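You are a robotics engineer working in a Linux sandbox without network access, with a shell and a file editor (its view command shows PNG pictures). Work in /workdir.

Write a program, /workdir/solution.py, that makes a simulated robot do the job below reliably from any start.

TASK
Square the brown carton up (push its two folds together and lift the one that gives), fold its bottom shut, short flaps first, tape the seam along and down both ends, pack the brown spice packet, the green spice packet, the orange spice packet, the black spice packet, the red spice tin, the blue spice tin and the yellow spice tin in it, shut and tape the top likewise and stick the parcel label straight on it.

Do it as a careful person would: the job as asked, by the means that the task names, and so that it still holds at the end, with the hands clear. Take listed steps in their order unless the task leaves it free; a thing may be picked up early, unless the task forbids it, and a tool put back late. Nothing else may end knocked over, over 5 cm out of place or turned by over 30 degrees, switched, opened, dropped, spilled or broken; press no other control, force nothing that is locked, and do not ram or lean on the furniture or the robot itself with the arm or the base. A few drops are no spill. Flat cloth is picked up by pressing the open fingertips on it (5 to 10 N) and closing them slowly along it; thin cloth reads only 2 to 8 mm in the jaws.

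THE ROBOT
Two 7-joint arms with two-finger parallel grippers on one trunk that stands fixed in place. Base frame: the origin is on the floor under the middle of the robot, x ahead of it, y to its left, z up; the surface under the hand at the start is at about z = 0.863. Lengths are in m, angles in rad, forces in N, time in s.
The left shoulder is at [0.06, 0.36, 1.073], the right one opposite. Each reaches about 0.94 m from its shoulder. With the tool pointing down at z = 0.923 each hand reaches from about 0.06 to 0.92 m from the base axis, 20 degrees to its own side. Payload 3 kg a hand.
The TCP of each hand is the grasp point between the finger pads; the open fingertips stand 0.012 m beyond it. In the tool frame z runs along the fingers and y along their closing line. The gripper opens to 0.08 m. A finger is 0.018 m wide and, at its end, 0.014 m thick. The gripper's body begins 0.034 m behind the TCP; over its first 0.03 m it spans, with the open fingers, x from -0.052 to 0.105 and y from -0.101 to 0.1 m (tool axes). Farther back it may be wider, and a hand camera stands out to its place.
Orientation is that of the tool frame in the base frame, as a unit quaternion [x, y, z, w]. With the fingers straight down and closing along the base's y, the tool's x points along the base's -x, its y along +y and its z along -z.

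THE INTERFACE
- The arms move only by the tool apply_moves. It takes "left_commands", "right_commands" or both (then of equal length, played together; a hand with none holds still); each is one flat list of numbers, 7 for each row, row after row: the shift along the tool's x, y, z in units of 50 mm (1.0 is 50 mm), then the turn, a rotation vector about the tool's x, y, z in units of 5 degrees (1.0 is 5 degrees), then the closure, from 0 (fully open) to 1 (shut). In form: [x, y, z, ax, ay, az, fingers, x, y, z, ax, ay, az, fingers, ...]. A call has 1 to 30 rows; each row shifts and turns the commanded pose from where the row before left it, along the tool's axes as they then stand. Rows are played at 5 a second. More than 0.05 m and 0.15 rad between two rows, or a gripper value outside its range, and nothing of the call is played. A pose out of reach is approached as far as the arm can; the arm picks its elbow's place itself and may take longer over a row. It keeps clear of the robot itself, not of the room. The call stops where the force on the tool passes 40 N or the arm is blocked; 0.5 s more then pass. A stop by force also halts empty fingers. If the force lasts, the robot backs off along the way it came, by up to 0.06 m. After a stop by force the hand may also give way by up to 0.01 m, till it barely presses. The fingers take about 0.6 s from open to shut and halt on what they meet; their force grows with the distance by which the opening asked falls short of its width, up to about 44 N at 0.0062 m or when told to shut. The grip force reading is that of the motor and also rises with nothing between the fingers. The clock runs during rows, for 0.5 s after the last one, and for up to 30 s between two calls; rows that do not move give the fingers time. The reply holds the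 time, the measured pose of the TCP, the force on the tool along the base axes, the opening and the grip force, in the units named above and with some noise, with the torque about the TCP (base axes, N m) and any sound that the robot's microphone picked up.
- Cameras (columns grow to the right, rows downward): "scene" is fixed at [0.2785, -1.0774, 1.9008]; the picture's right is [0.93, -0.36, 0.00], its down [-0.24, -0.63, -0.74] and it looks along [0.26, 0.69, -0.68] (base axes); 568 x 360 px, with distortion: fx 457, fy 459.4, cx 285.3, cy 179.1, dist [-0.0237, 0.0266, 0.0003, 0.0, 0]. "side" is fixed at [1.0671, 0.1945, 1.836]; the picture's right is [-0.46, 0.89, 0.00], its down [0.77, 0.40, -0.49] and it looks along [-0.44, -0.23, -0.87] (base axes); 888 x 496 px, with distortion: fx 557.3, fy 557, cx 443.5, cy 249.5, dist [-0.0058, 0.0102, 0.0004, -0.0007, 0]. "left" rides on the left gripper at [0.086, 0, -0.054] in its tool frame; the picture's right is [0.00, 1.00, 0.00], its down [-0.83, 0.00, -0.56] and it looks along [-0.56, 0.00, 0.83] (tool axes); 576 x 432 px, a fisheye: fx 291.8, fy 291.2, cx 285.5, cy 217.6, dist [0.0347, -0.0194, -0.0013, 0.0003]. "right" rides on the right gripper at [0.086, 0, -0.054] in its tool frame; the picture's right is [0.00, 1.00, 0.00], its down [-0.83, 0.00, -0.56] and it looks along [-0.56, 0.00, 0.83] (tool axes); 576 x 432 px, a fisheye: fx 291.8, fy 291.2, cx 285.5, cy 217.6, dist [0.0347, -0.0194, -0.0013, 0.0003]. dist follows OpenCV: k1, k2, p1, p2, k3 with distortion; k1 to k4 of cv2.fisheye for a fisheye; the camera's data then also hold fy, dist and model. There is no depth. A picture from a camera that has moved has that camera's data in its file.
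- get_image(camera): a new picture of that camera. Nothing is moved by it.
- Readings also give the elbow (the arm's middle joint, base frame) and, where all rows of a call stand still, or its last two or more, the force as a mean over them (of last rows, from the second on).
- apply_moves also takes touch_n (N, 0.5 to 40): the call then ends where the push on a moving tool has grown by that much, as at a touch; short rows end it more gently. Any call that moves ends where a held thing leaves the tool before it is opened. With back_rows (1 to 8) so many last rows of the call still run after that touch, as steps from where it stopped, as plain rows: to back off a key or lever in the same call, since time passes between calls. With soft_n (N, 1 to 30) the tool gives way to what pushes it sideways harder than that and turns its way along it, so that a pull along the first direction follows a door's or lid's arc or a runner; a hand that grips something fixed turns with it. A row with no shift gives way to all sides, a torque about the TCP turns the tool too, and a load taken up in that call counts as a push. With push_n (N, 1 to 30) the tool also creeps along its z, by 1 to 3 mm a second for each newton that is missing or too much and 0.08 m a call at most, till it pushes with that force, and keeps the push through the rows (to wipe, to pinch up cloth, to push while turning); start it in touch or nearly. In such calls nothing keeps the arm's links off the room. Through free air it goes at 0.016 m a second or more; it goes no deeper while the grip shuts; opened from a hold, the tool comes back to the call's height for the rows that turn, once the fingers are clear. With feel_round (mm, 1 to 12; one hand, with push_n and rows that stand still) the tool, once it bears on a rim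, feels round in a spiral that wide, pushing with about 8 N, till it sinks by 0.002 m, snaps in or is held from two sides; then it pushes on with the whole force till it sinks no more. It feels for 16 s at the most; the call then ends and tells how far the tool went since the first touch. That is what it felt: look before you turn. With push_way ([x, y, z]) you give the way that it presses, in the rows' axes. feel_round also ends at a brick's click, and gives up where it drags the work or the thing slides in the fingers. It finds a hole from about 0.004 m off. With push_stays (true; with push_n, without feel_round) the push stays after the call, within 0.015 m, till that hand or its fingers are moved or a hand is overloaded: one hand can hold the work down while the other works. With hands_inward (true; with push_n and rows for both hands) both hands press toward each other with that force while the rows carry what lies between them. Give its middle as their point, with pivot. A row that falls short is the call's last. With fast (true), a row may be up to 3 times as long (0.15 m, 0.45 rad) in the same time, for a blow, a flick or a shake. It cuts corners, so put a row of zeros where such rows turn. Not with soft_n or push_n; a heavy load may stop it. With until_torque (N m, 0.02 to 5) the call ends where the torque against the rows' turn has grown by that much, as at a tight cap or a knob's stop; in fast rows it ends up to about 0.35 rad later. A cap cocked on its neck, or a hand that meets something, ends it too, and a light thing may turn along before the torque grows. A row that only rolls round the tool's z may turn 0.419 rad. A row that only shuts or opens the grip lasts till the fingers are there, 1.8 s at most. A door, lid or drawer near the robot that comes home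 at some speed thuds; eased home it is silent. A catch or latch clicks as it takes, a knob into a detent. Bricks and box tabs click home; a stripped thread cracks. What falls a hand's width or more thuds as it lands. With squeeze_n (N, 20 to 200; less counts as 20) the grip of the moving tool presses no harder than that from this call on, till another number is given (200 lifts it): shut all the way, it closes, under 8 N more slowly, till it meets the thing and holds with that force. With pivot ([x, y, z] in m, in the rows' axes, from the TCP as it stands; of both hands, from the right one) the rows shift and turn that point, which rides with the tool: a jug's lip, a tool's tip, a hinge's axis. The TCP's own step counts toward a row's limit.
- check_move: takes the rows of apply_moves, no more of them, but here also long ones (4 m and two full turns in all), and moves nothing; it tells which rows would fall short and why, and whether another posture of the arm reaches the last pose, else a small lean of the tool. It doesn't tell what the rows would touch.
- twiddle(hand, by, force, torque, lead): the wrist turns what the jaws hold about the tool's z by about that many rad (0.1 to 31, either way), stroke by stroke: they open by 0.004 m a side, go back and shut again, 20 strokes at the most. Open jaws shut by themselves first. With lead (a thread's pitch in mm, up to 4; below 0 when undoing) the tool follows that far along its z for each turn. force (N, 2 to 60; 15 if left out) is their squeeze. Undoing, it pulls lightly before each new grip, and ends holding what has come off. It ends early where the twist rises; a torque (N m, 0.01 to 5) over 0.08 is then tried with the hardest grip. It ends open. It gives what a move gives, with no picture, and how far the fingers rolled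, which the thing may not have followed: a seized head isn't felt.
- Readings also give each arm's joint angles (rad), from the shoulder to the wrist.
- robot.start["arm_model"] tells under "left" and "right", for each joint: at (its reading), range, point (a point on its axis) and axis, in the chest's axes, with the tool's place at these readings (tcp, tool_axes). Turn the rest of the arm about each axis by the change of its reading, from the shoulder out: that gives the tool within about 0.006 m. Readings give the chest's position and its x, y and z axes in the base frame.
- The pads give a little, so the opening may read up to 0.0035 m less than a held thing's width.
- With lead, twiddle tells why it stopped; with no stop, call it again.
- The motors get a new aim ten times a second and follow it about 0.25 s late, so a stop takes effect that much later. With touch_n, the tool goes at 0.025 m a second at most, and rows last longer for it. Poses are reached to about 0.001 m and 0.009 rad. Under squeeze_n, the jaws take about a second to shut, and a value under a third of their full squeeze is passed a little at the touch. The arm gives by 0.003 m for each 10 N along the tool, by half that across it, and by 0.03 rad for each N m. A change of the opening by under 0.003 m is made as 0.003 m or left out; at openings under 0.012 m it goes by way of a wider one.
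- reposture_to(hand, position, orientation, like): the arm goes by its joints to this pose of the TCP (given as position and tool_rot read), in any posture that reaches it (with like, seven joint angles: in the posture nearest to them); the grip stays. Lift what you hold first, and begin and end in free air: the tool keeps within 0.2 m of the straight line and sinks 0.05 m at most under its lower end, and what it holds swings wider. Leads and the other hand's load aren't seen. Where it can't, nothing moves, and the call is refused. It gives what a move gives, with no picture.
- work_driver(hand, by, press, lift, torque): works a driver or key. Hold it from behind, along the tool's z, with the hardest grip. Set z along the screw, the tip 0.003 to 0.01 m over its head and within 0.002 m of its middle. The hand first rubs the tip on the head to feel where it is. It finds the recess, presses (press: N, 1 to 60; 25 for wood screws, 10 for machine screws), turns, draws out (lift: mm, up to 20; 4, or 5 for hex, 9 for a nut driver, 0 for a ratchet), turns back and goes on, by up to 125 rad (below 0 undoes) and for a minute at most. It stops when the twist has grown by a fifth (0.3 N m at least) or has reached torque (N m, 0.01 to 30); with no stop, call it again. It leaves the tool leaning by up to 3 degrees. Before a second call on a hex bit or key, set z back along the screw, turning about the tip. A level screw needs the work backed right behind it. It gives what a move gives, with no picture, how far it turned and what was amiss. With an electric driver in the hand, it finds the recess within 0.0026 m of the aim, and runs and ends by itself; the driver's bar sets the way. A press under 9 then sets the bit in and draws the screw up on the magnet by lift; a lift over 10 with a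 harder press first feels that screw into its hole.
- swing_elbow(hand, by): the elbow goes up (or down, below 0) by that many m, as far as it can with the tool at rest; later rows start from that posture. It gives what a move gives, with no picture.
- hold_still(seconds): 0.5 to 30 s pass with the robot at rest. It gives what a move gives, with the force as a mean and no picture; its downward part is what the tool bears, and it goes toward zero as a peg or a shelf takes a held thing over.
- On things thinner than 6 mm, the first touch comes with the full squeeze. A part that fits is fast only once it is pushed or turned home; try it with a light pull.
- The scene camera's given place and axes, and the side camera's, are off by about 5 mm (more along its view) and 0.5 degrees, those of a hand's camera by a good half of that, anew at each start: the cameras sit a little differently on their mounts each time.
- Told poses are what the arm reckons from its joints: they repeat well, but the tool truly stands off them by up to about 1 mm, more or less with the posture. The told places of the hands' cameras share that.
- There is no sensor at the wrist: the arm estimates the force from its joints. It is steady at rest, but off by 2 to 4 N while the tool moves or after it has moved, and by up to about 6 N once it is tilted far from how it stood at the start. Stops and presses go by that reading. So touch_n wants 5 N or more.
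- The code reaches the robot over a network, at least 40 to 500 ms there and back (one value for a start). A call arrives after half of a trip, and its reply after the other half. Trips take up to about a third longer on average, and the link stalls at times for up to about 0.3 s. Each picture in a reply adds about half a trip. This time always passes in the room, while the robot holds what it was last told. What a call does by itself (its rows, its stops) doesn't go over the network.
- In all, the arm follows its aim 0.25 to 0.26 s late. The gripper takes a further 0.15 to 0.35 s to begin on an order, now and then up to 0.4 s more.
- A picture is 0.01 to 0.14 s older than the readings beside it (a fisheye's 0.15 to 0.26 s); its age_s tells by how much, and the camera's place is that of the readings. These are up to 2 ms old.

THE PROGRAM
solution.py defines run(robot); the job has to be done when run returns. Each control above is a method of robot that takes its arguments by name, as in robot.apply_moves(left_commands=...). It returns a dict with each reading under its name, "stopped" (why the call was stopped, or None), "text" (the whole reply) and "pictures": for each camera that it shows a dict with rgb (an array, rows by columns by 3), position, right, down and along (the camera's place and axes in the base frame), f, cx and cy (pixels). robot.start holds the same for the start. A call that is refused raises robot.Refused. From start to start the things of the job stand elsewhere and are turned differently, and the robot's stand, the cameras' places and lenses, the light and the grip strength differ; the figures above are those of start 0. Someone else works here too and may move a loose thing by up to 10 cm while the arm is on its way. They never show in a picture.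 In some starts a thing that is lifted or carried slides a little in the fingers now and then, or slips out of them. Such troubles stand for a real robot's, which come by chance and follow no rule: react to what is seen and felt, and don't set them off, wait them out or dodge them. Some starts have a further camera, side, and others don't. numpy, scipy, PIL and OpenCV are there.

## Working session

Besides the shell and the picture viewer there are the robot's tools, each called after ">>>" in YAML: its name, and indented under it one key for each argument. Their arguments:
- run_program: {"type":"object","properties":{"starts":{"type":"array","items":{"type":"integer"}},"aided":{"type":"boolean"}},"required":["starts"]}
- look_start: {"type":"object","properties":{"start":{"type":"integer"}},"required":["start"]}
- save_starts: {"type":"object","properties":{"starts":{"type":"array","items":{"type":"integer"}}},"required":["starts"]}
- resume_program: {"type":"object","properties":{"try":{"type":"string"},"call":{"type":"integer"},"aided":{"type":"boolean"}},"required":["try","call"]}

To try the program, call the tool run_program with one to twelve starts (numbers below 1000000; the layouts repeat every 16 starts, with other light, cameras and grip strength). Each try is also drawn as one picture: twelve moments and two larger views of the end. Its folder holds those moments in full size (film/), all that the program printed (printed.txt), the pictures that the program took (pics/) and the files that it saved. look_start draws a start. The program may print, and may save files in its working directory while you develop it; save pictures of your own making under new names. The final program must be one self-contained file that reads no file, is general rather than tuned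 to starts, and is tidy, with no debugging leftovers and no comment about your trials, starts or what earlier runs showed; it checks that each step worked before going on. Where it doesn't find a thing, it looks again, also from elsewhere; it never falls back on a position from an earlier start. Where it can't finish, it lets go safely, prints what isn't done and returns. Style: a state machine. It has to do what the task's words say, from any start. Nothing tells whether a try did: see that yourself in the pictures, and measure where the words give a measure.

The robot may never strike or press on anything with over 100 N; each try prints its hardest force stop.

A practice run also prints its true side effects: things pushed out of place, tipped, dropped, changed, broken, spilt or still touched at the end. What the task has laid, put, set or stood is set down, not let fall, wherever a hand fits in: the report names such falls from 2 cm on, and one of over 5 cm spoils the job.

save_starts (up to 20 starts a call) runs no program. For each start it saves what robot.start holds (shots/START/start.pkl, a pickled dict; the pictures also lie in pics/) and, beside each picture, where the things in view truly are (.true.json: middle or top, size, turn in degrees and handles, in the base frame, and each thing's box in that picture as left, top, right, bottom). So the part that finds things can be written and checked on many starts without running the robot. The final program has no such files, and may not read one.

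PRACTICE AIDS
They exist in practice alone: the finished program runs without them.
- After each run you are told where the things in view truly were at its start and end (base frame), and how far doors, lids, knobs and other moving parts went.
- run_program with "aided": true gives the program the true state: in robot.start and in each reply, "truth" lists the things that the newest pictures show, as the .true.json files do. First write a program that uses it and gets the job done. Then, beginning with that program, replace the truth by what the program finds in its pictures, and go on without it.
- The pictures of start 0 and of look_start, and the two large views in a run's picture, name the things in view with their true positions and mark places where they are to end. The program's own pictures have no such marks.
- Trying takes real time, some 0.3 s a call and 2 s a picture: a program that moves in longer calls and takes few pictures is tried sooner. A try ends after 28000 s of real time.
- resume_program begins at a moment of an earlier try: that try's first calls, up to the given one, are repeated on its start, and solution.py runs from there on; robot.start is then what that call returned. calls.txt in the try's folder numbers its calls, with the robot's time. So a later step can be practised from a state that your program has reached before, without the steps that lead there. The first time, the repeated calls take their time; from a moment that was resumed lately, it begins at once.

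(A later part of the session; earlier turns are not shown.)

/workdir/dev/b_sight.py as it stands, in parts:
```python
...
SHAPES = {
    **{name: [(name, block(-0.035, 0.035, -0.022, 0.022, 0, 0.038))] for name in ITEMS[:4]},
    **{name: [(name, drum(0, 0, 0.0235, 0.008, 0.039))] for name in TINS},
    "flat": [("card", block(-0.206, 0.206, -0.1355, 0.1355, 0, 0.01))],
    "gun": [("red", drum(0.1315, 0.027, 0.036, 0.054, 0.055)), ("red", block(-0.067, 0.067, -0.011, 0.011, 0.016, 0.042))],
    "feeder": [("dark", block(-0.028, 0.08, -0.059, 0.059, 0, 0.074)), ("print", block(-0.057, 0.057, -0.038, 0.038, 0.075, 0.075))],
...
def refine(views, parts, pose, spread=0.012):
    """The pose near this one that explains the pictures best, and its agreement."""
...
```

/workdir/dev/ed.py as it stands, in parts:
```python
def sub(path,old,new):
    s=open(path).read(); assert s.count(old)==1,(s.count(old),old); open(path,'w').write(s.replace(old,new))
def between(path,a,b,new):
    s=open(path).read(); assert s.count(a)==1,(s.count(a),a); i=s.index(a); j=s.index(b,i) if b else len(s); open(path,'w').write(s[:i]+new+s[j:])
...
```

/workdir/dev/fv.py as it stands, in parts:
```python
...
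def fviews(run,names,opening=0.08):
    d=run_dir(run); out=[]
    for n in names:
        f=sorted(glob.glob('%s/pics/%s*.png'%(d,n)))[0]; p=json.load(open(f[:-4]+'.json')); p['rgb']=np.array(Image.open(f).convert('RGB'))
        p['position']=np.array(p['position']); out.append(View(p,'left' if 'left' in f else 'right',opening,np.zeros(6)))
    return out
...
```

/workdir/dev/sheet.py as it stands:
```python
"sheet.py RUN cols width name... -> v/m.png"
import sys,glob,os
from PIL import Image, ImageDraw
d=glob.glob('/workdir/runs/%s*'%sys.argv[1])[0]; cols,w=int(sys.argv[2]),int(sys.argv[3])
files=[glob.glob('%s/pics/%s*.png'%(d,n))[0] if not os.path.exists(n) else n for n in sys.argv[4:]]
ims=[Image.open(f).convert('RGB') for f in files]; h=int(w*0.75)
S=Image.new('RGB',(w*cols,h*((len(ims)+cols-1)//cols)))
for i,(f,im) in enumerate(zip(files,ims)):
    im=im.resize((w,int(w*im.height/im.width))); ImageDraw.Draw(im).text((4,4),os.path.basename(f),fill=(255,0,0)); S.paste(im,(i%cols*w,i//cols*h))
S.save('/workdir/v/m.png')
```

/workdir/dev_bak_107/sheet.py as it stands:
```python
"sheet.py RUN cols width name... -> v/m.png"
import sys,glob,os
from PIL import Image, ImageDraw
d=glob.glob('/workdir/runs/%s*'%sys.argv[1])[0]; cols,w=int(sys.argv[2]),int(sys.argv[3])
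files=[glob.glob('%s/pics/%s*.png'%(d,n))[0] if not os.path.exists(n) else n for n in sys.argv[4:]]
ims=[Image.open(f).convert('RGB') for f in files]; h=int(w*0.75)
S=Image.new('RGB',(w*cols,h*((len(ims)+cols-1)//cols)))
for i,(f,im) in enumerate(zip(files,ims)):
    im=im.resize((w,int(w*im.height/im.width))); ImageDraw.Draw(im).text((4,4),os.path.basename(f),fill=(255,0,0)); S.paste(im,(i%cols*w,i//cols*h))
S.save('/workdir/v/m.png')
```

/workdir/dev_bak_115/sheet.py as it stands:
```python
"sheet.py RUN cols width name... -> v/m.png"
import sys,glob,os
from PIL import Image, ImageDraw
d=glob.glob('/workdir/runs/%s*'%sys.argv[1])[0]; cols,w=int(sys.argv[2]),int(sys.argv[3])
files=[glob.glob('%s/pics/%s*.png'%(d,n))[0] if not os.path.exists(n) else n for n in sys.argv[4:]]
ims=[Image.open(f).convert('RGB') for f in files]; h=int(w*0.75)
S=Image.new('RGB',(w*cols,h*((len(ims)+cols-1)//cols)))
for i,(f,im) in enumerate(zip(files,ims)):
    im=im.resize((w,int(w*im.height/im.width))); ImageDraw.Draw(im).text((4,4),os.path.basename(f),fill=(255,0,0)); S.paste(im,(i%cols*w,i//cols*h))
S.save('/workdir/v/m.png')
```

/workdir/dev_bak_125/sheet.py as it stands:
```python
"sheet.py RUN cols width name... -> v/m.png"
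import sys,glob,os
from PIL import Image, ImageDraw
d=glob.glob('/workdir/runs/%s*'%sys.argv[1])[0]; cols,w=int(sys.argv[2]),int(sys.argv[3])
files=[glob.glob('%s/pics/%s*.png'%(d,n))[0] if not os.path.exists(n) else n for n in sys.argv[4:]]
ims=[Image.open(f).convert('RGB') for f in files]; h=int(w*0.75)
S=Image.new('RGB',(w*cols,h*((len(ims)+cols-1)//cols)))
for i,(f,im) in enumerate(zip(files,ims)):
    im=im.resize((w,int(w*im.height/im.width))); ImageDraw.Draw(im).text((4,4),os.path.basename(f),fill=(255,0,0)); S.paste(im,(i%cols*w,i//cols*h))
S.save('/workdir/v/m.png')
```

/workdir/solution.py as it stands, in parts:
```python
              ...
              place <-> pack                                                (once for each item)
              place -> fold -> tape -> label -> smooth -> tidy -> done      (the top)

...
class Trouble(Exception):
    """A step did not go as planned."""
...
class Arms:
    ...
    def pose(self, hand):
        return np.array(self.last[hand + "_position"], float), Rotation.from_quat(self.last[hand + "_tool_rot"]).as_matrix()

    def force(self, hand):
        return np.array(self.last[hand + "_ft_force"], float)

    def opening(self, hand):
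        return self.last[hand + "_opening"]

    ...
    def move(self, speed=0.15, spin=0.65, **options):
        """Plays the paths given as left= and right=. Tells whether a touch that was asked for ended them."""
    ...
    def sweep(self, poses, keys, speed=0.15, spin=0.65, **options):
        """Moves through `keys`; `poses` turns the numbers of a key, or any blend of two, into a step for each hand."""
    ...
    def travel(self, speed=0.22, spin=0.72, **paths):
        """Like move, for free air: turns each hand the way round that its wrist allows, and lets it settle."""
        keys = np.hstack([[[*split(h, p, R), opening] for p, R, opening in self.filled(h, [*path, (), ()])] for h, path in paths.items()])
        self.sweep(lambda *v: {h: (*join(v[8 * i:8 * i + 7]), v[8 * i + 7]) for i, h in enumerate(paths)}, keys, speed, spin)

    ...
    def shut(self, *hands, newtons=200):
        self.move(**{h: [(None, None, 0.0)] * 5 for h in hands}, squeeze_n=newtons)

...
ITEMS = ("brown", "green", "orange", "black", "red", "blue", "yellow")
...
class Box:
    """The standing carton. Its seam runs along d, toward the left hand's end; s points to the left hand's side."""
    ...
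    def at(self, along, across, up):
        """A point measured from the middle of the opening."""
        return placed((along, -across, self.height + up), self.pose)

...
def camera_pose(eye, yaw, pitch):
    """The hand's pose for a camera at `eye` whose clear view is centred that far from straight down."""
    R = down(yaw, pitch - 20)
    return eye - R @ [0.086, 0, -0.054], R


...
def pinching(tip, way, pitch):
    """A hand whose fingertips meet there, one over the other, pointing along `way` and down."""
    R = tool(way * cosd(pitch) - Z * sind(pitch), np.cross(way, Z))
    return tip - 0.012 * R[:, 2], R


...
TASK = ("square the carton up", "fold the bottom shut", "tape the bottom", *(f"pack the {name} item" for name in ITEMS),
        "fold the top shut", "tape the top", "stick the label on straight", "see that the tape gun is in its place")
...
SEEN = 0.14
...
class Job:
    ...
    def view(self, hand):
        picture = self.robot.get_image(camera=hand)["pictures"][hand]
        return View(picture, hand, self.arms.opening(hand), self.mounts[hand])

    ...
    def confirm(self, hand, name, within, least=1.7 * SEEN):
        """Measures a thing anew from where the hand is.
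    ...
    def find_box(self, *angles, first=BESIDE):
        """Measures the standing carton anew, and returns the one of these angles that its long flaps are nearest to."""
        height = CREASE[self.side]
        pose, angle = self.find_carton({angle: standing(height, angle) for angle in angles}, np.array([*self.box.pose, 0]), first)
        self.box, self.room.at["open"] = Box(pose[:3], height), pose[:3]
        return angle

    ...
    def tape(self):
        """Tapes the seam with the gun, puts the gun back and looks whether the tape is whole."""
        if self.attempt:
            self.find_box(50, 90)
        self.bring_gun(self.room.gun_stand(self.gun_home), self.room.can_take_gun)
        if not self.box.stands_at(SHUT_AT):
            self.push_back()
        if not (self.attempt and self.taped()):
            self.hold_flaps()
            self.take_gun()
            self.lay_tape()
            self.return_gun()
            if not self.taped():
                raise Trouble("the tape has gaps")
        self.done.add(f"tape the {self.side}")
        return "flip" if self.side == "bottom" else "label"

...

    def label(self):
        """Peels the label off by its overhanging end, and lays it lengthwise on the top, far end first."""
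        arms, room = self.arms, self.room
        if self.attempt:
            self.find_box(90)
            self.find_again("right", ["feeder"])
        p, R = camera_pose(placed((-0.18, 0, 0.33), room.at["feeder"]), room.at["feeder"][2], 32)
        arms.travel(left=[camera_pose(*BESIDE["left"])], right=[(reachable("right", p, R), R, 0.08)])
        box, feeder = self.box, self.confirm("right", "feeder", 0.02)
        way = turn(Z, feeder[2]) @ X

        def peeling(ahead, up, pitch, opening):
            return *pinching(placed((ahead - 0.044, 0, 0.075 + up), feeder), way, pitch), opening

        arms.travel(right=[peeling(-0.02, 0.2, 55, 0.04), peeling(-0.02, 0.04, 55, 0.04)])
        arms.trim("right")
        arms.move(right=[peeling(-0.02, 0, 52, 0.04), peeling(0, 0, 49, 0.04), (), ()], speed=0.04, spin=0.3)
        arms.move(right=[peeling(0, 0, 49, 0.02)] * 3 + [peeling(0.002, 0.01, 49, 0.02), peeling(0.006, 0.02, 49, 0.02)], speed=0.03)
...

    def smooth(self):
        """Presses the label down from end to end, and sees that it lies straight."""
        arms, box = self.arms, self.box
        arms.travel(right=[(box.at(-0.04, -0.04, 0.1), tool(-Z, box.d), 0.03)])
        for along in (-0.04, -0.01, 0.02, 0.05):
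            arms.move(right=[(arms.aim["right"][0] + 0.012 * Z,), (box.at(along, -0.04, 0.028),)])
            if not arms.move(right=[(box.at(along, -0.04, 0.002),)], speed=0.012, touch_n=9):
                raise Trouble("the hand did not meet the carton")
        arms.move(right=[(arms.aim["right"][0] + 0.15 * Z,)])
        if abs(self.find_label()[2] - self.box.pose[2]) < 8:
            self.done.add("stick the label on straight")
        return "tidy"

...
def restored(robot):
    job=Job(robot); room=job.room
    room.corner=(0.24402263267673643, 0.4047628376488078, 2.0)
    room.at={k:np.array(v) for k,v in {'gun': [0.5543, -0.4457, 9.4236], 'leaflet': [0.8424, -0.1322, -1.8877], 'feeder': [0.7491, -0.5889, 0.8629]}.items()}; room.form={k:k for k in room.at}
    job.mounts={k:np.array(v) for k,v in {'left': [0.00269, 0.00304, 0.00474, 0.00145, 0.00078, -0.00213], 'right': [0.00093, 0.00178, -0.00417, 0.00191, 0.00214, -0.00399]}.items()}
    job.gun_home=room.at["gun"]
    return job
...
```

View /workdir/v/m.png

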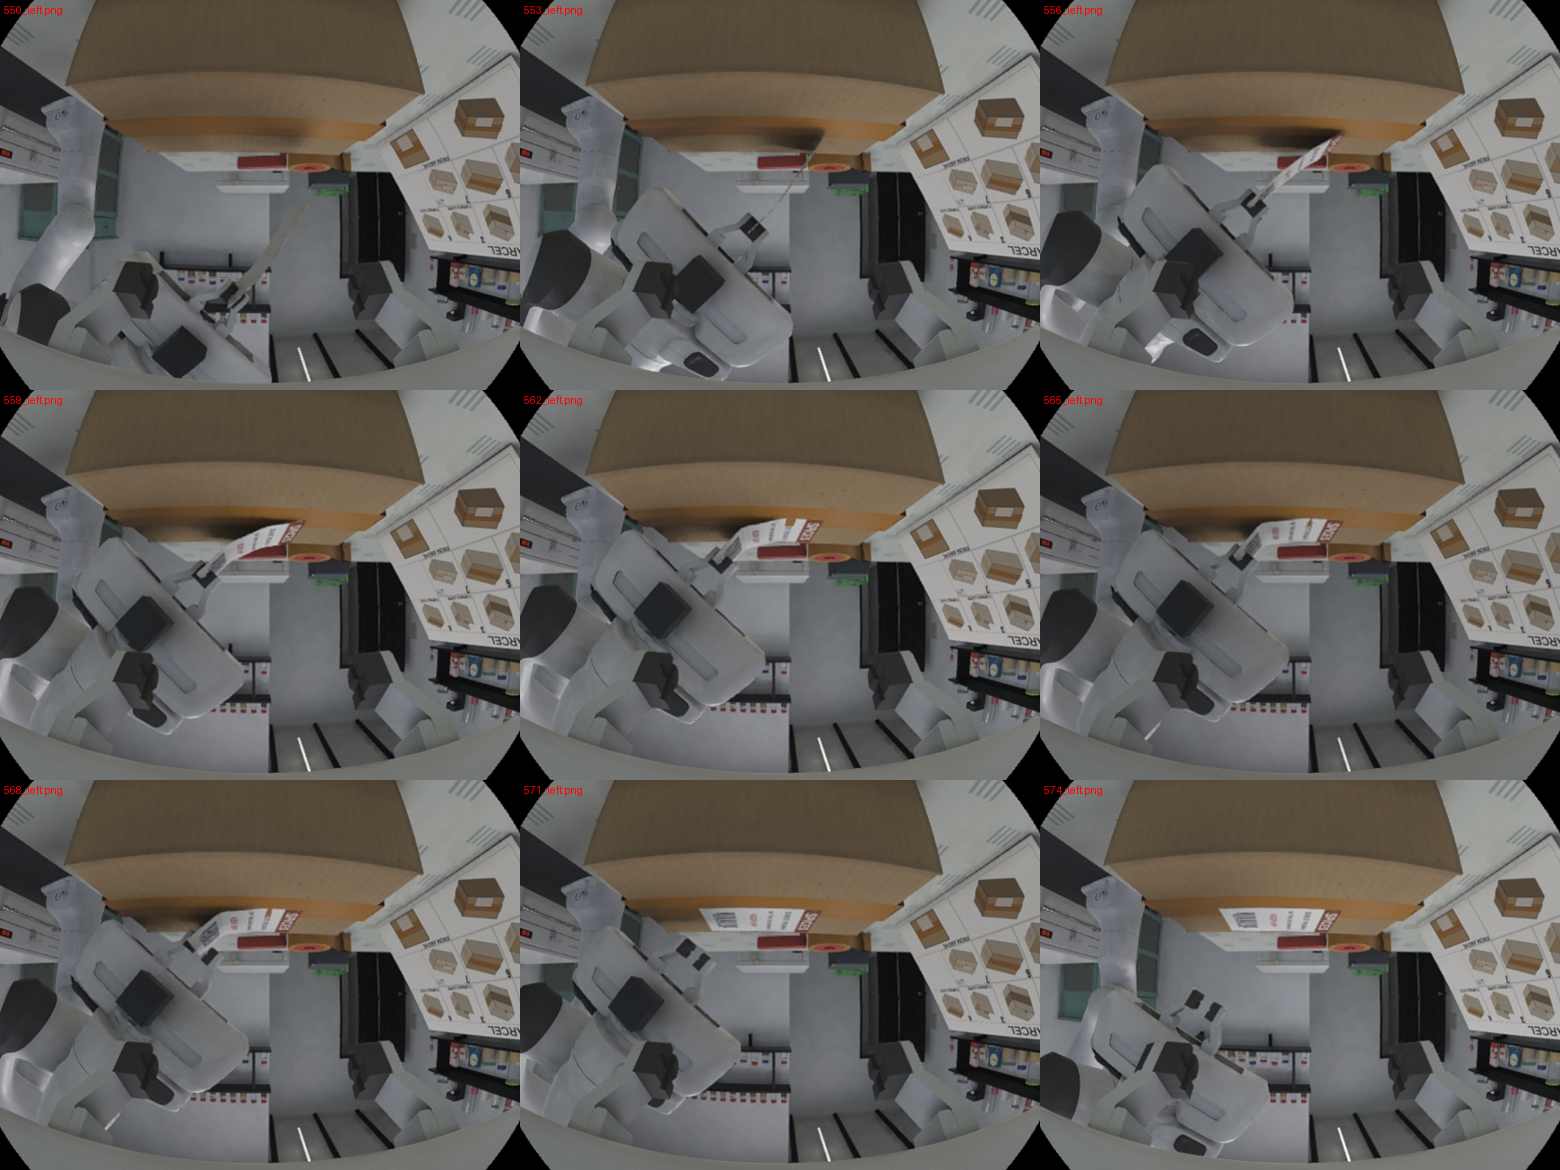

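```bash
cd /workdir; cat > /tmp/probe3.txt <<'EOF'
def run(robot):
    job=restored(robot); arms=job.arms; job.side="top"; job.box=box=Box((0.541,0.017,176),0.103); job.room.at["open"]=box.pose
    arms.told_opening["right"]=0
    far, way = box.at(-0.052, -0.04, 0.002), -box.d
    def laying(back, up, pitch):
        return {"right": pinching(far - back * way + up * Z, way, pitch)}
    def snap():
        robot.get_image(camera="left"); robot.get_image(camera="right"); print(arms.opening("right"), arms.force("right"), arms.last["right_grip_force"])
    print(arms.pose("right"), laying(0.092,0.024,50), robot.start["text"])
    arms.travel(left=[camera_pose(np.array([0.55,0.24,1.05]),-90,70)])
    snap()
    arms.move(right=[(None, None, 0.014)] * 4); snap()
    keys=[(0.092, 0.024, 50), (0.12, 0.03, 50), (0.13, 0.08, 60)]
    for a,b in zip(keys,keys[1:]):
        arms.sweep(laying,[a,b],speed=0.03); snap()
EOF
cat dev/[a-y]_*.py /tmp/st.txt /tmp/probe3.txt > solution.py
```

```text
(no output)
```

>>> resume_program:
  try: "125_start114"
  call: 496

```text
start 114: the program ran to its end; ended at 1307 s after 12 calls; force stops 0; side effects: none; picture: runs/127_start114/film.png
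truly, at the start (base frame, m): brown carton middle [0.689, -0.019, 0.865], turned -90.0 degrees; spice packet middle [0.726, 0.163, 0.882], turned -81.0 degrees; brown carton inside top [0.644, -0.019, 0.951], turned -90.0 degrees; spice packet middle [0.905, 0.152, 0.882], turned -33.0 degrees; spice packet middle [0.818, 0.232, 0.882], turned -5.0 degrees; spice packet middle [0.631, 0.358, 0.882], turned -154.0 degrees; spice tin middle [0.589, 0.224, 0.882], turned 125.0 degrees; spice tin middle [0.443, 0.212, 0.882], turned -155.0 degrees; spice tin middle [0.667, 0.278, 0.882], turned -15.0 degrees; parcel label middle [0.746, -0.591, 0.938], turned -89.0 degrees; brown carton back bottom flap middle [0.596, -0.19, 0.875], turned to 0.0 degrees (shut 90.0, open 0.0); brown carton right bottom flap middle [0.601, -0.225, 0.868], turned to -0.0 degrees (shut 90.0, open 0.0); brown carton back wall middle [0.69, -0.189, 0.875], turned to 178.0 degrees (shut 90.0, open 0.0); brown carton front bottom flap middle [0.595, -0.02, 0.865], turned to 0.0 degrees (shut 90.0, open 0.0); brown carton right wall middle [0.69, -0.224, 0.868], turned to 2.0 degrees (shut 90.0, open 0.0); brown carton left bottom flap middle [0.598, 0.015, 0.872], turned to 0.0 degrees (shut 90.0, open 0.0)
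truly, at the end (base frame, m): brown carton middle [0.535, -0.07, 0.915], turned 176.0 degrees; parcel label middle [0.526, -0.025, 0.968], turned -95.0 degrees; brown carton right top flap middle [0.462, 0.023, 0.962], turned to 90.0 degrees (shut 90.0, open 0.0); brown carton front top flap middle [0.538, -0.027, 0.966], turned to 90.2 degrees (shut 90.0, open 0.0); brown carton back top flap middle [0.542, 0.061, 0.966], turned to 90.2 degrees (shut 90.0, open 0.0); brown carton right wall middle [0.419, 0.026, 0.915], turned to 89.0 degrees (shut 90.0, open 0.0); brown carton back wall middle [0.545, 0.104, 0.915], turned to 91.0 degrees (shut 90.0, open 0.0); brown carton left top flap middle [0.619, 0.011, 0.962], turned to 90.0 degrees (shut 90.0, open 0.0); brown carton back bottom flap middle [0.542, 0.061, 0.865], turned to 90.0 degrees (shut 90.0, open 0.0); brown carton left wall middle [0.662, 0.008, 0.915], turned to 89.0 degrees (shut 90.0, open 0.0); cutlery drawer middle [0.433, -0.134, 0.703], slid to 0.0 (shut 0.0, open 0.288)
truly, parts that move: brown carton back bottom flap turns from 90 (shut) to 0 (open) degrees: 0 at the start, 0 to 90 on the way, 90 at the end; brown carton right bottom flap turns from 90 (shut) to 0 (open) degrees: -0 at the start, -0 to -0 on the way, -0 at the end; brown carton back wall turns from 90 (shut) to 0 (open) degrees: 178 at the start, 91 to 178 on the way, 91 at the end; brown carton front bottom flap turns from 90 (shut) to 0 (open) degrees: 0 at the start, 0 to 0 on the way, 0 at the end; brown carton right wall turns from 90 (shut) to 0 (open) degrees: 2 at the start, 2 to 89 on the way, 89 at the end; brown carton left bottom flap turns from 90 (shut) to 0 (open) degrees: 0 at the start, 0 to 0 on the way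, 0 at the end; brown carton back top flap turns from 90 (shut) to 0 (open) degrees: 90.3 at the start, 90.2 to 90.3 on the way, 90.2 at the end; brown carton right top flap turns from 90 (shut) to 0 (open) degrees: 90 at the start, 90 to 90 on the way, 90 at the end
(array([ 0.4886, -0.0205,  1.0021]), array([[-0.07112916, -0.76155423,  0.64418616],
       [-0.99746657,  0.05363017, -0.04673599],
       [ 0.00104418, -0.64587845, -0.76343955]])) {'right': (array([ 0.49061252, -0.01957424,  1.00119253]), array([[-6.97564737e-02, -7.64178397e-01,  6.41221811e-01],
       [-9.97564050e-01,  5.34365591e-02, -4.48385970e-02],
       [-7.28321634e-19, -6.42787610e-01, -7.66044443e-01]]))} t: 1290.9
left_position: [0.5293, 0.2105, 1.3119]
left_tool_rot: [0.694, 0.695, -0.132, 0.135]
left_ft_force: [1.7, -0.9, 0.0]
left_torque: [-0.22, 0.09, 0.04]
left_opening: 0.0802
left_grip_force: 0.0
left_joint angles: [0.124, -0.236, 0.026, 1.763, 0.382, 1.553, -1.415]
left_elbow: [0.066, 0.3572, 1.4]
right_position: [0.4886, -0.0205, 1.0021]
right_tool_rot: [-0.64, 0.687, -0.252, 0.234]
right_ft_force: [-0.2, 3.1, -3.5]
right_torque: [-0.14, 0.1, 0.15]
right_opening: 0.0004
right_grip_force: 38.2
right_joint angles: [-0.78, -0.614, 1.564, 2.505, 0.206, 0.209, -0.771]
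right_elbow: [-0.011, -0.1742, 1.3319]
right joints allow a turn about the tool's z of: [3.491, -3.665]
chest position: [0.0001, 0.0001, 1.073]
chest axes: [[1.0, 0.0, -0.0001], [0.0, 1.0, 0.0], [0.0001, 0.0, 1.0]]
0.0004 [ 0.8  2.  -3.4] 38.9
0.0144 [ 0.6  2.6 -3.6] 0.0
0.0144 [ 1.5  3.2 -4.6] 0.0
0.0144 [ 2.   1.9 -2.8] 0.1
```

```bash
cd /workdir; python3 dev/sheet.py 127_start114 4 440 $(ls runs/127_start114/pics/*_left.png | tail -4) $(ls runs/127_start114/pics/*_right.png | tail -4)
```

```text
(no output)
```

View /workdir/v/m.png

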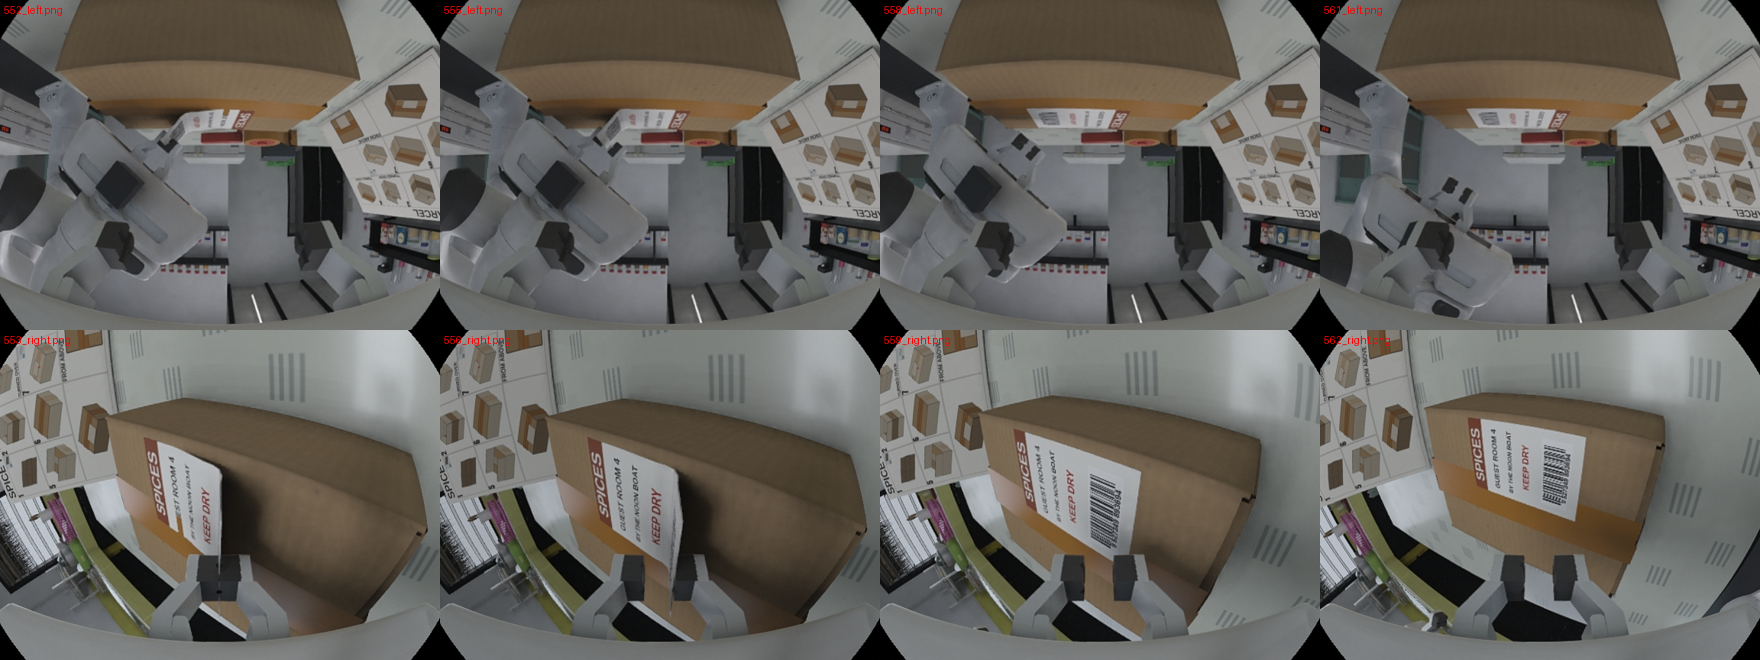

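```bash
cd /workdir; cat > /tmp/probe3.txt <<'EOF'
def run(robot):
    job=restored(robot); arms=job.arms; job.side="top"; job.box=box=Box((0.539,0.016,176),0.103); job.room.at["open"]=box.pose
    arms.told_opening["right"]=0.014
    far, way = box.at(-0.052, -0.04, 0.002), -box.d
    def laying(back, up, pitch):
        return {"right": pinching(far - back * way + up * Z, way, pitch)}
    def snap():
        robot.get_image(camera="right"); print(arms.opening("right"), arms.force("right"), arms.last["right_grip_force"])
    print(arms.pose("right")[0], laying(0.092,0.024,50)["right"][0])
    snap()
    keys=[(0.092, 0.024, 50), (0.099, 0.0255, 50), (0.106, 0.027, 50), (0.113, 0.0285, 50), (0.12, 0.03, 50), (0.125, 0.055, 55), (0.13, 0.08, 60)]
    for a,b in zip(keys,keys[1:]):
        arms.sweep(laying,[a,b],speed=0.03); snap()
EOF
cat dev/[a-y]_*.py /tmp/st.txt /tmp/probe3.txt > solution.py
```

```text
(no output)
```

>>> resume_program:
  try: "125_start114"
  call: 497

```text
start 114: the program ran to its end; ended at 1307 s after 13 calls; force stops 0; side effects: parcel label is still touched; picture: runs/128_start114/film.png
truly, at the start (base frame, m): brown carton middle [0.689, -0.019, 0.865], turned -90.0 degrees; spice packet middle [0.726, 0.163, 0.882], turned -81.0 degrees; brown carton inside top [0.644, -0.019, 0.951], turned -90.0 degrees; spice packet middle [0.905, 0.152, 0.882], turned -33.0 degrees; spice packet middle [0.818, 0.232, 0.882], turned -5.0 degrees; spice packet middle [0.631, 0.358, 0.882], turned -154.0 degrees; spice tin middle [0.589, 0.224, 0.882], turned 125.0 degrees; spice tin middle [0.443, 0.212, 0.882], turned -155.0 degrees; spice tin middle [0.667, 0.278, 0.882], turned -15.0 degrees; parcel label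 middle [0.746, -0.591, 0.938], turned -89.0 degrees; brown carton back bottom flap middle [0.596, -0.19, 0.875], turned to 0.0 degrees (shut 90.0, open 0.0); brown carton right bottom flap middle [0.601, -0.225, 0.868], turned to -0.0 degrees (shut 90.0, open 0.0); brown carton back wall middle [0.69, -0.189, 0.875], turned to 178.0 degrees (shut 90.0, open 0.0); brown carton front bottom flap middle [0.595, -0.02, 0.865], turned to 0.0 degrees (shut 90.0, open 0.0); brown carton right wall middle [0.69, -0.224, 0.868], turned to 2.0 degrees (shut 90.0, open 0.0); brown carton left bottom flap middle [0.598, 0.015, 0.872], turned to 0.0 degrees (shut 90.0, open 0.0)
truly, at the end (base frame, m): brown carton middle [0.535, -0.07, 0.915], turned 176.0 degrees; parcel label middle [0.482, -0.021, 1.011], turned -94.0 degrees; brown carton right top flap middle [0.461, 0.023, 0.962], turned to 89.9 degrees (shut 90.0, open 0.0); brown carton front top flap middle [0.538, -0.027, 0.966], turned to 90.2 degrees (shut 90.0, open 0.0); brown carton back top flap middle [0.542, 0.061, 0.966], turned to 90.2 degrees (shut 90.0, open 0.0); brown carton right wall middle [0.418, 0.026, 0.915], turned to 89.0 degrees (shut 90.0, open 0.0); brown carton left top flap middle [0.618, 0.011, 0.962], turned to 89.9 degrees (shut 90.0, open 0.0); brown carton back wall middle [0.545, 0.104, 0.915], turned to 91.0 degrees (shut 90.0, open 0.0); brown carton left wall middle [0.661, 0.008, 0.915], turned to 89.0 degrees (shut 90.0, open 0.0); cutlery drawer middle [0.433, -0.134, 0.703], slid to 0.0 (shut 0.0, open 0.288)
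truly, parts that move: brown carton back bottom flap turns from 90 (shut) to 0 (open) degrees: 0 at the start, 0 to 0 on the way, 0 at the end; brown carton right bottom flap turns from 90 (shut) to 0 (open) degrees: -0 at the start, -0 to -0 on the way, -0 at the end; brown carton back wall turns from 90 (shut) to 0 (open) degrees: 178 at the start, 91 to 178 on the way, 91 at the end; brown carton front bottom flap turns from 90 (shut) to 0 (open) degrees: 0 at the start, 0 to 0 on the way, 0 at the end; brown carton right wall turns from 90 (shut) to 0 (open) degrees: 2 at the start, 2 to 89 on the way, 89 at the end; brown carton left bottom flap turns from 90 (shut) to 0 (open) degrees: 0 at the start, 0 to 0 on the way, 0 at the end; brown carton back top flap turns from 90 (shut) to 0 (open) degrees: 90.3 at the start, 90.2 to 90.3 on the way, 90.2 at the end; brown carton right top flap turns from 90 (shut) to 0 (open) degrees: 90 at the start, 89.9 to 90 on the way, 89.9 at the end
[ 0.4886 -0.0205  1.0026] [ 0.48861252 -0.02057424  1.00119253]
0.0144 [ 1.3  3.1 -4. ] 0.1
0.0144 [ 0.8  2.3 -4.4] 0.0
0.0144 [ 0.1  1.5 -2.4] 0.0
0.0144 [ 0.3  2.4 -1.4] 0.0
0.0144 [ 1.2  3.4 -3.1] 0.0
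0.0144 [ 2.4  1.  -3.3] 0.0
0.0144 [-0.7  2.4 -2.3] 0.0
```

```bash
cd /workdir; python3 dev/sheet.py 128_start114 4 460 $(ls runs/128_start114/pics/*_right.png | tail -8)
```

```text
(no output)
```

View /workdir/v/m.png

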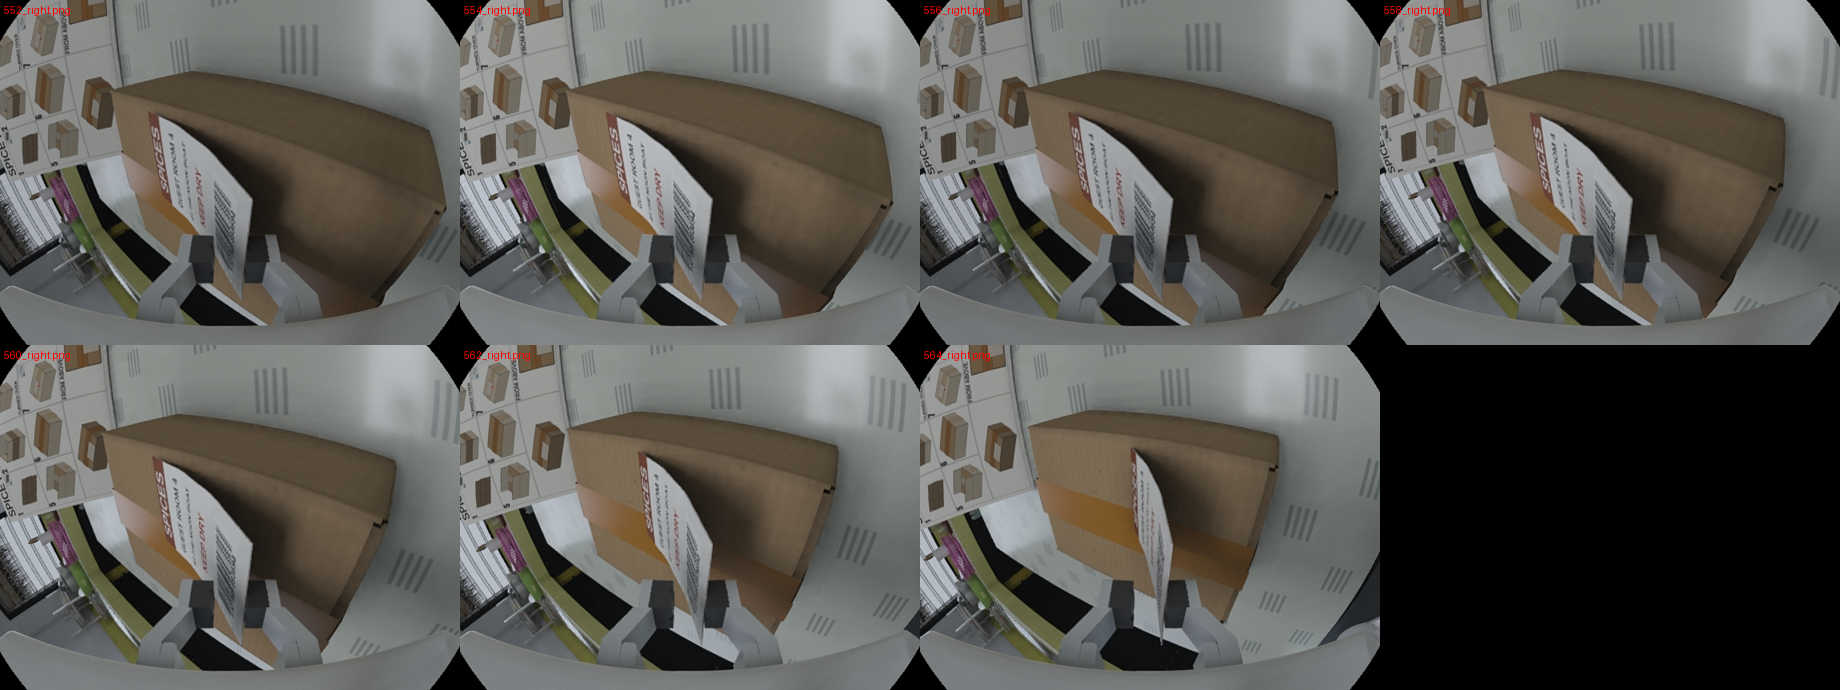

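```bash
cd /workdir; cat dev/ed.py; cat dev/fv.py | head -40; cat > /tmp/t.py <<'EOF'
exec(open('/workdir/dev/fv.py').read())
box=Box((0.539,0.016,176),0.103)
for run,names in (("127_start114",["562_right","559_right"]),("128_start114",["564_right","562_right","560_right"]),("126_start114",["575_right"])):
    for n in names:
        v=fviews(run,[n])
        print(run,n,refine(v,SHAPES["label"],np.array([*box.at(0.005,-0.04,0)[:2],box.pose[2]]),0.02))
EOF
python3 /tmp/t.py; grep -n "^def refine" -A28 dev/b_sight.py;  grep -n "^def agreement" -A32 dev/b_sight.py
```

```text
def sub(path,old,new):
    s=open(path).read(); assert s.count(old)==1,(s.count(old),old); open(path,'w').write(s.replace(old,new))
def between(path,a,b,new):
    s=open(path).read(); assert s.count(a)==1,(s.count(a),a); i=s.index(a); j=s.index(b,i) if b else len(s); open(path,'w').write(s[:i]+new+s[j:])
J='/workdir/dev/d_job.py'; C='/workdir/dev/c_room.py'; A='/workdir/dev/a_motion.py'; B='/workdir/dev/b_sight.py'; ZD='/workdir/dev/z_dev.py'
"""views from a final run's pics (no mounts)"""
exec(open('/workdir/dev/ov.py').read())
import json
def fviews(run,names,opening=0.08):
    d=run_dir(run); out=[]
    for n in names:
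        f=sorted(glob.glob('%s/pics/%s*.png'%(d,n)))[0]; p=json.load(open(f[:-4]+'.json')); p['rgb']=np.array(Image.open(f).convert('RGB'))
        p['position']=np.array(p['position']); out.append(View(p,'left' if 'left' in f else 'right',opening,np.zeros(6)))
    return out
def crops(views,p,half=40,scale=4):
    ims=[]
    for v in views:
        u=pix(v,np.array(p))[0].astype(int); im=cv2.copyMakeBorder(v.picture['rgb'],300,300,300,300,0)[max(u[1]+300-half,0):u[1]+300+half,max(u[0]+300-half,0):u[0]+300+half]
        ims.append(cv2.resize(im,(2*half*scale,)*2,interpolation=cv2.INTER_CUBIC) if im.size else np.zeros((2*half*scale,)*2+(3,),np.uint8))
    return ims
127_start114 562_right (array([ 5.28174026e-01, -2.41164480e-02,  1.74396467e+02]), np.float64(0.8676061034202576))
127_start114 559_right (array([ 5.28003111e-01, -2.47605891e-02,  1.74804873e+02]), np.float64(0.7458624243736267))
128_start114 564_right (array([5.47421586e-01, 2.08980613e-03, 1.95507990e+02]), np.float64(0.25869348645210266))
128_start114 562_right (array([ 5.27427659e-01, -5.34513569e-03,  1.37025598e+02]), np.float64(0.2851031720638275))
128_start114 560_right (array([ 5.29433868e-01, -1.65567261e-02,  1.49002119e+02]), np.float64(0.43627849221229553))
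126_start114 575_right (array([ 5.34352005e-01, -2.35350711e-02,  1.75169676e+02]), np.float64(0.8695361614227295))
217:def refine(views, parts, pose, spread=0.012):
218-    """The pose near this one that explains the pictures best, and its agreement."""
219-    size = max(np.ptp(np.vstack([c for _, c in parts])[:, :2], axis=0)) / 2
220-    for reach in np.geomspace(spread, 0.005, 2 if spread < 0.02 else 3):
221-        simplex = np.vstack([pose, pose + np.diag([reach, reach] + [math.degrees(reach / size)] * (len(pose) - 2)) * 0.6])
222-        best = minimize(lambda p: -agreement(views, parts, p, reach), pose, method="Nelder-Mead",
223-                        options={"initial_simplex": simplex, "xatol": 0.1, "fatol": 0.001, "maxfev": 30 * len(pose)})
224-        pose = best.x
225-    return pose, -best.fun
226-
227-
228-def search(views, parts, yaws, where):
229-    """The best pose for a thing among the cells `where`, and its agreement."""
230-    scores = []
231-    for yaw in yaws:
232-        total = 0
233-        for colour, corners in parts:
234-            cells = placed(corners, (0, 0, yaw))[:, 1::-1] / CELL
235-            n = int(abs(cells).max()) + 6
236-            inside = cv2.fillConvexPoly(np.zeros((2 * n + 1, 2 * n + 1), np.float32), cv2.convexHull(np.int32(np.round(cells + n))), 1)
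237-            round_it = cv2.dilate(inside, np.ones((7, 7))) - inside
238-            height = round(float(corners[:, 2].max() if len(corners) > 6 else corners[:, 2].mean()), 3)
239-            total = total + cv2.filter2D(plan(views, colour, height), -1, inside / inside.sum() - round_it / round_it.sum())
240-        scores.append(total)
241-    best, found = np.where(where, np.max(scores, axis=0), -9), []
242-    while len(found) < (2 if any(a > 0.25 for _, a in found) else 8):
243-        i, j = np.unravel_index(np.argmax(best), best.shape)
244-        starts = [(*AREA[i, j, :2], yaw) + shift for yaw in yaws for shift in AROUND]
245-        pose, score = refine(views, parts, max(starts, key=lambda pose: agreement(views, parts, pose, 0.012)))
211:def agreement(views, parts, pose, reach=0.005):
212-    """How well a thing at that pose explains the pictures: near 1 at best, near 0 where it is not there or not in sight."""
213-    steps = np.concatenate([v.contrast(colour, placed(corners, pose), reach) for colour, corners in parts for v in views])
214-    return float(steps.sum() / max(len(steps), 45 * len(parts) * math.sqrt(len(views))))
215-
216-
217-def refine(views, parts, pose, spread=0.012):
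218-    """The pose near this one that explains the pictures best, and its agreement."""
219-    size = max(np.ptp(np.vstack([c for _, c in parts])[:, :2], axis=0)) / 2
220-    for reach in np.geomspace(spread, 0.005, 2 if spread < 0.02 else 3):
221-        simplex = np.vstack([pose, pose + np.diag([reach, reach] + [math.degrees(reach / size)] * (len(pose) - 2)) * 0.6])
222-        best = minimize(lambda p: -agreement(views, parts, p, reach), pose, method="Nelder-Mead",
223-                        options={"initial_simplex": simplex, "xatol": 0.1, "fatol": 0.001, "maxfev": 30 * len(pose)})
224-        pose = best.x
225-    return pose, -best.fun
226-
227-
228-def search(views, parts, yaws, where):
229-    """The best pose for a thing among the cells `where`, and its agreement."""
230-    scores = []
231-    for yaw in yaws:
232-        total = 0
233-        for colour, corners in parts:
234-            cells = placed(corners, (0, 0, yaw))[:, 1::-1] / CELL
235-            n = int(abs(cells).max()) + 6
236-            inside = cv2.fillConvexPoly(np.zeros((2 * n + 1, 2 * n + 1), np.float32), cv2.convexHull(np.int32(np.round(cells + n))), 1)
237-            round_it = cv2.dilate(inside, np.ones((7, 7))) - inside
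238-            height = round(float(corners[:, 2].max() if len(corners) > 6 else corners[:, 2].mean()), 3)
239-            total = total + cv2.filter2D(plan(views, colour, height), -1, inside / inside.sum() - round_it / round_it.sum())
240-        scores.append(total)
241-    best, found = np.where(where, np.max(scores, axis=0), -9), []
242-    while len(found) < (2 if any(a > 0.25 for _, a in found) else 8):
243-        i, j = np.unravel_index(np.argmax(best), best.shape)
```

```bash
cd /workdir; python3 - <<'EOF'
exec(open('dev/ed.py').read())
sub(A,"place -> fold -> tape -> label -> smooth -> tidy -> done      (the top)","place -> fold -> tape -> peel -> lay -> smooth -> tidy        (the top)")
sub(J,'''return "flip" if self.side == "bottom" else "label"''','''return "flip" if self.side == "bottom" else "peel"''')
sub(J,'''    def label(self):
        """Peels the label off by its overhanging end, and lays it lengthwise on the top, far end first."""''','''    def peel(self):
        """Peels the label off its feeder by the overhanging end."""''')
sub(J,'''        box, feeder = self.box, self.confirm("right", "feeder", 0.02)
''','''        feeder = self.confirm("right", "feeder", 0.02)
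''')
between(J,'''        far, way = box.at(-0.052, -0.04, 0.002), -box.d
''','''    def smooth(self):''','''        return "lay"

    def lay(self):
        """Lays the label lengthwise on the top, far end first. If it comes away on a finger, it is pinched and laid anew."""
        arms, box = self.arms, self.box
        far, way = box.at(-0.052, -0.04, 0.002), -box.d

        def laying(back, up, pitch):
            return {"right": pinching(far - back * way + up * Z, way, pitch)}

        for _ in range(4):
            arms.shut("right")
            arms.travel(right=[laying(0.059, 0.15, 45)["right"]], speed=0.15)
            arms.trim("right")
            arms.sweep(laying, [(0.059, 0.15, 45), (0.059, 0.083, 45), (0.078, 0.06, 45), (0.087, 0.042, 45),
                                (0.0915, 0.028, 48), (0.092, 0.024, 50)], speed=0.03)
            arms.wait(4)
            arms.move(right=[(None, None, 0.014)] * 4)
            arms.sweep(laying, [(0.092, 0.024, 50), (0.12, 0.03, 50), (0.13, 0.08, 60)], speed=0.03)
            if self.fit_label([self.view("right")])[1] > 3.5 * SEEN:
                break
        self.find_label()
        return "smooth"

    def fit_label(self, views):
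        return refine(views, SHAPES["label"], np.array([*self.box.at(0.005, -0.04, 0)[:2], self.box.pose[2]]), 0.02)

    def find_label(self):
        self.find_box(90)
        pose, score = self.fit_label(self.views)
        if score < 2 * SEEN:
            raise Trouble("the label is not on the carton")
        return pose

''')
EOF
cat > /tmp/probe3.txt <<'EOF'
def run(robot):
    job=restored(robot); arms=job.arms; job.side="top"; job.box=box=Box((0.539,0.016,176),0.103); job.room.at["open"]=box.pose
    job.packed=set(ITEMS); job.done=set(TASK[:12]); job.lifted={"gun"}
    arms.told_opening["right"]=0.014
    far, way = box.at(-0.052, -0.04, 0.002), -box.d
    def laying(back, up, pitch):
        return {"right": pinching(far - back * way + up * Z, way, pitch)}
    fit=job.fit_label
    def logged(views):
        r=fit(views); print("fit",len(views),r); return r
    job.fit_label=logged
    wait=arms.wait
    def waiting(s):
        robot.get_image(camera="right"); wait(s); robot.get_image(camera="right")
    arms.wait=waiting
    trim=arms.trim
    def trimming(*h):
        trim(*h); robot.get_image(camera="right")
    arms.trim=trimming
    arms.sweep(laying, [(0.092, 0.024, 50), (0.12, 0.03, 50), (0.13, 0.08, 60)], speed=0.03)
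    job.fit_label([job.view("right")])
    job.state="lay"; job.run()
EOF
cat dev/[a-y]_*.py /tmp/st.txt /tmp/probe3.txt > solution.py; python3 -c "import ast;ast.parse(open('solution.py').read())"
```

```text
(no output)
```

>>> resume_program:
  try: "125_start114"
  call: 497

```text
start 114: the program ran to its end; ended at 1363 s after 33 calls; force stops 0; side effects: none; picture: runs/129_start114/film.png
truly, at the start (base frame, m): brown carton middle [0.689, -0.019, 0.865], turned -90.0 degrees; spice packet middle [0.726, 0.163, 0.882], turned -81.0 degrees; brown carton inside top [0.644, -0.019, 0.951], turned -90.0 degrees; spice packet middle [0.905, 0.152, 0.882], turned -33.0 degrees; spice packet middle [0.818, 0.232, 0.882], turned -5.0 degrees; spice packet middle [0.631, 0.358, 0.882], turned -154.0 degrees; spice tin middle [0.589, 0.224, 0.882], turned 125.0 degrees; spice tin middle [0.443, 0.212, 0.882], turned -155.0 degrees; spice tin middle [0.667, 0.278, 0.882], turned -15.0 degrees; parcel label middle [0.746, -0.591, 0.938], turned -89.0 degrees; brown carton back bottom flap middle [0.596, -0.19, 0.875], turned to 0.0 degrees (shut 90.0, open 0.0); brown carton right bottom flap middle [0.601, -0.225, 0.868], turned to -0.0 degrees (shut 90.0, open 0.0); brown carton back wall middle [0.69, -0.189, 0.875], turned to 178.0 degrees (shut 90.0, open 0.0); brown carton front bottom flap middle [0.595, -0.02, 0.865], turned to 0.0 degrees (shut 90.0, open 0.0); brown carton right wall middle [0.69, -0.224, 0.868], turned to 2.0 degrees (shut 90.0, open 0.0); brown carton left bottom flap middle [0.598, 0.015, 0.872], turned to 0.0 degrees (shut 90.0, open 0.0)
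truly, at the end (base frame, m): brown carton middle [0.531, -0.07, 0.915], turned 175.0 degrees; parcel label middle [0.528, -0.025, 0.968], turned -94.0 degrees; red tape gun middle [0.643, -0.414, 0.892], turned 10.0 degrees; brown carton back top flap middle [0.539, 0.06, 0.966], turned to 90.2 degrees (shut 90.0, open 0.0); label feeder middle [0.772, -0.591, 0.9], turned -89.0 degrees; brown carton right top flap middle [0.459, 0.024, 0.962], turned to 89.9 degrees (shut 90.0, open 0.0); brown carton back wall middle [0.543, 0.103, 0.915], turned to 91.0 degrees (shut 90.0, open 0.0); brown carton left top flap middle [0.615, 0.01, 0.962], turned to 89.9 degrees (shut 90.0, open 0.0); brown carton front top flap middle [0.535, -0.027, 0.966], turned to 90.2 degrees (shut 90.0, open 0.0)
truly, parts that move: brown carton back bottom flap turns from 90 (shut) to 0 (open) degrees: 0 at the start, 0 to 0 on the way, 0 at the end; brown carton right bottom flap turns from 90 (shut) to 0 (open) degrees: -0 at the start, -0 to -0 on the way, -0 at the end; brown carton back wall turns from 90 (shut) to 0 (open) degrees: 178 at the start, 91 to 178 on the way, 91 at the end; brown carton front bottom flap turns from 90 (shut) to 0 (open) degrees: 0 at the start, 0 to 0 on the way, 0 at the end; brown carton right wall turns from 90 (shut) to 0 (open) degrees: 2 at the start, 2 to 89 on the way, 89 at the end; brown carton left bottom flap turns from 90 (shut) to 0 (open) degrees: 0 at the start, 0 to 0 on the way, 0 at the end; brown carton back top flap turns from 90 (shut) to 0 (open) degrees: 90.3 at the start, 90.2 to 90.3 on the way, 90.2 at the end; brown carton right top flap turns from 90 (shut) to 0 (open) degrees: 90 at the start, 89.9 to 90 on the way, 89.9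 at the end
fit 1 (array([5.45059339e-01, 2.65198905e-03, 1.95094101e+02]), np.float64(0.2482929825782776))
fit 1 (array([ 5.28063920e-01, -2.37046822e-02,  1.75522922e+02]), np.float64(0.8769523501396179))
fit 2 (array([ 5.29047564e-01, -2.49010516e-02,  1.75514336e+02]), np.float64(0.6167652606964111))
fit 2 (array([ 5.28958588e-01, -2.47731685e-02,  1.75399976e+02]), np.float64(0.6122223138809204))
```

```bash
cd /workdir; python3 dev/sheet.py 129_start114 4 460 $(ls runs/129_start114/pics/*_right.png | tail -7)
```

```text
(no output)
```

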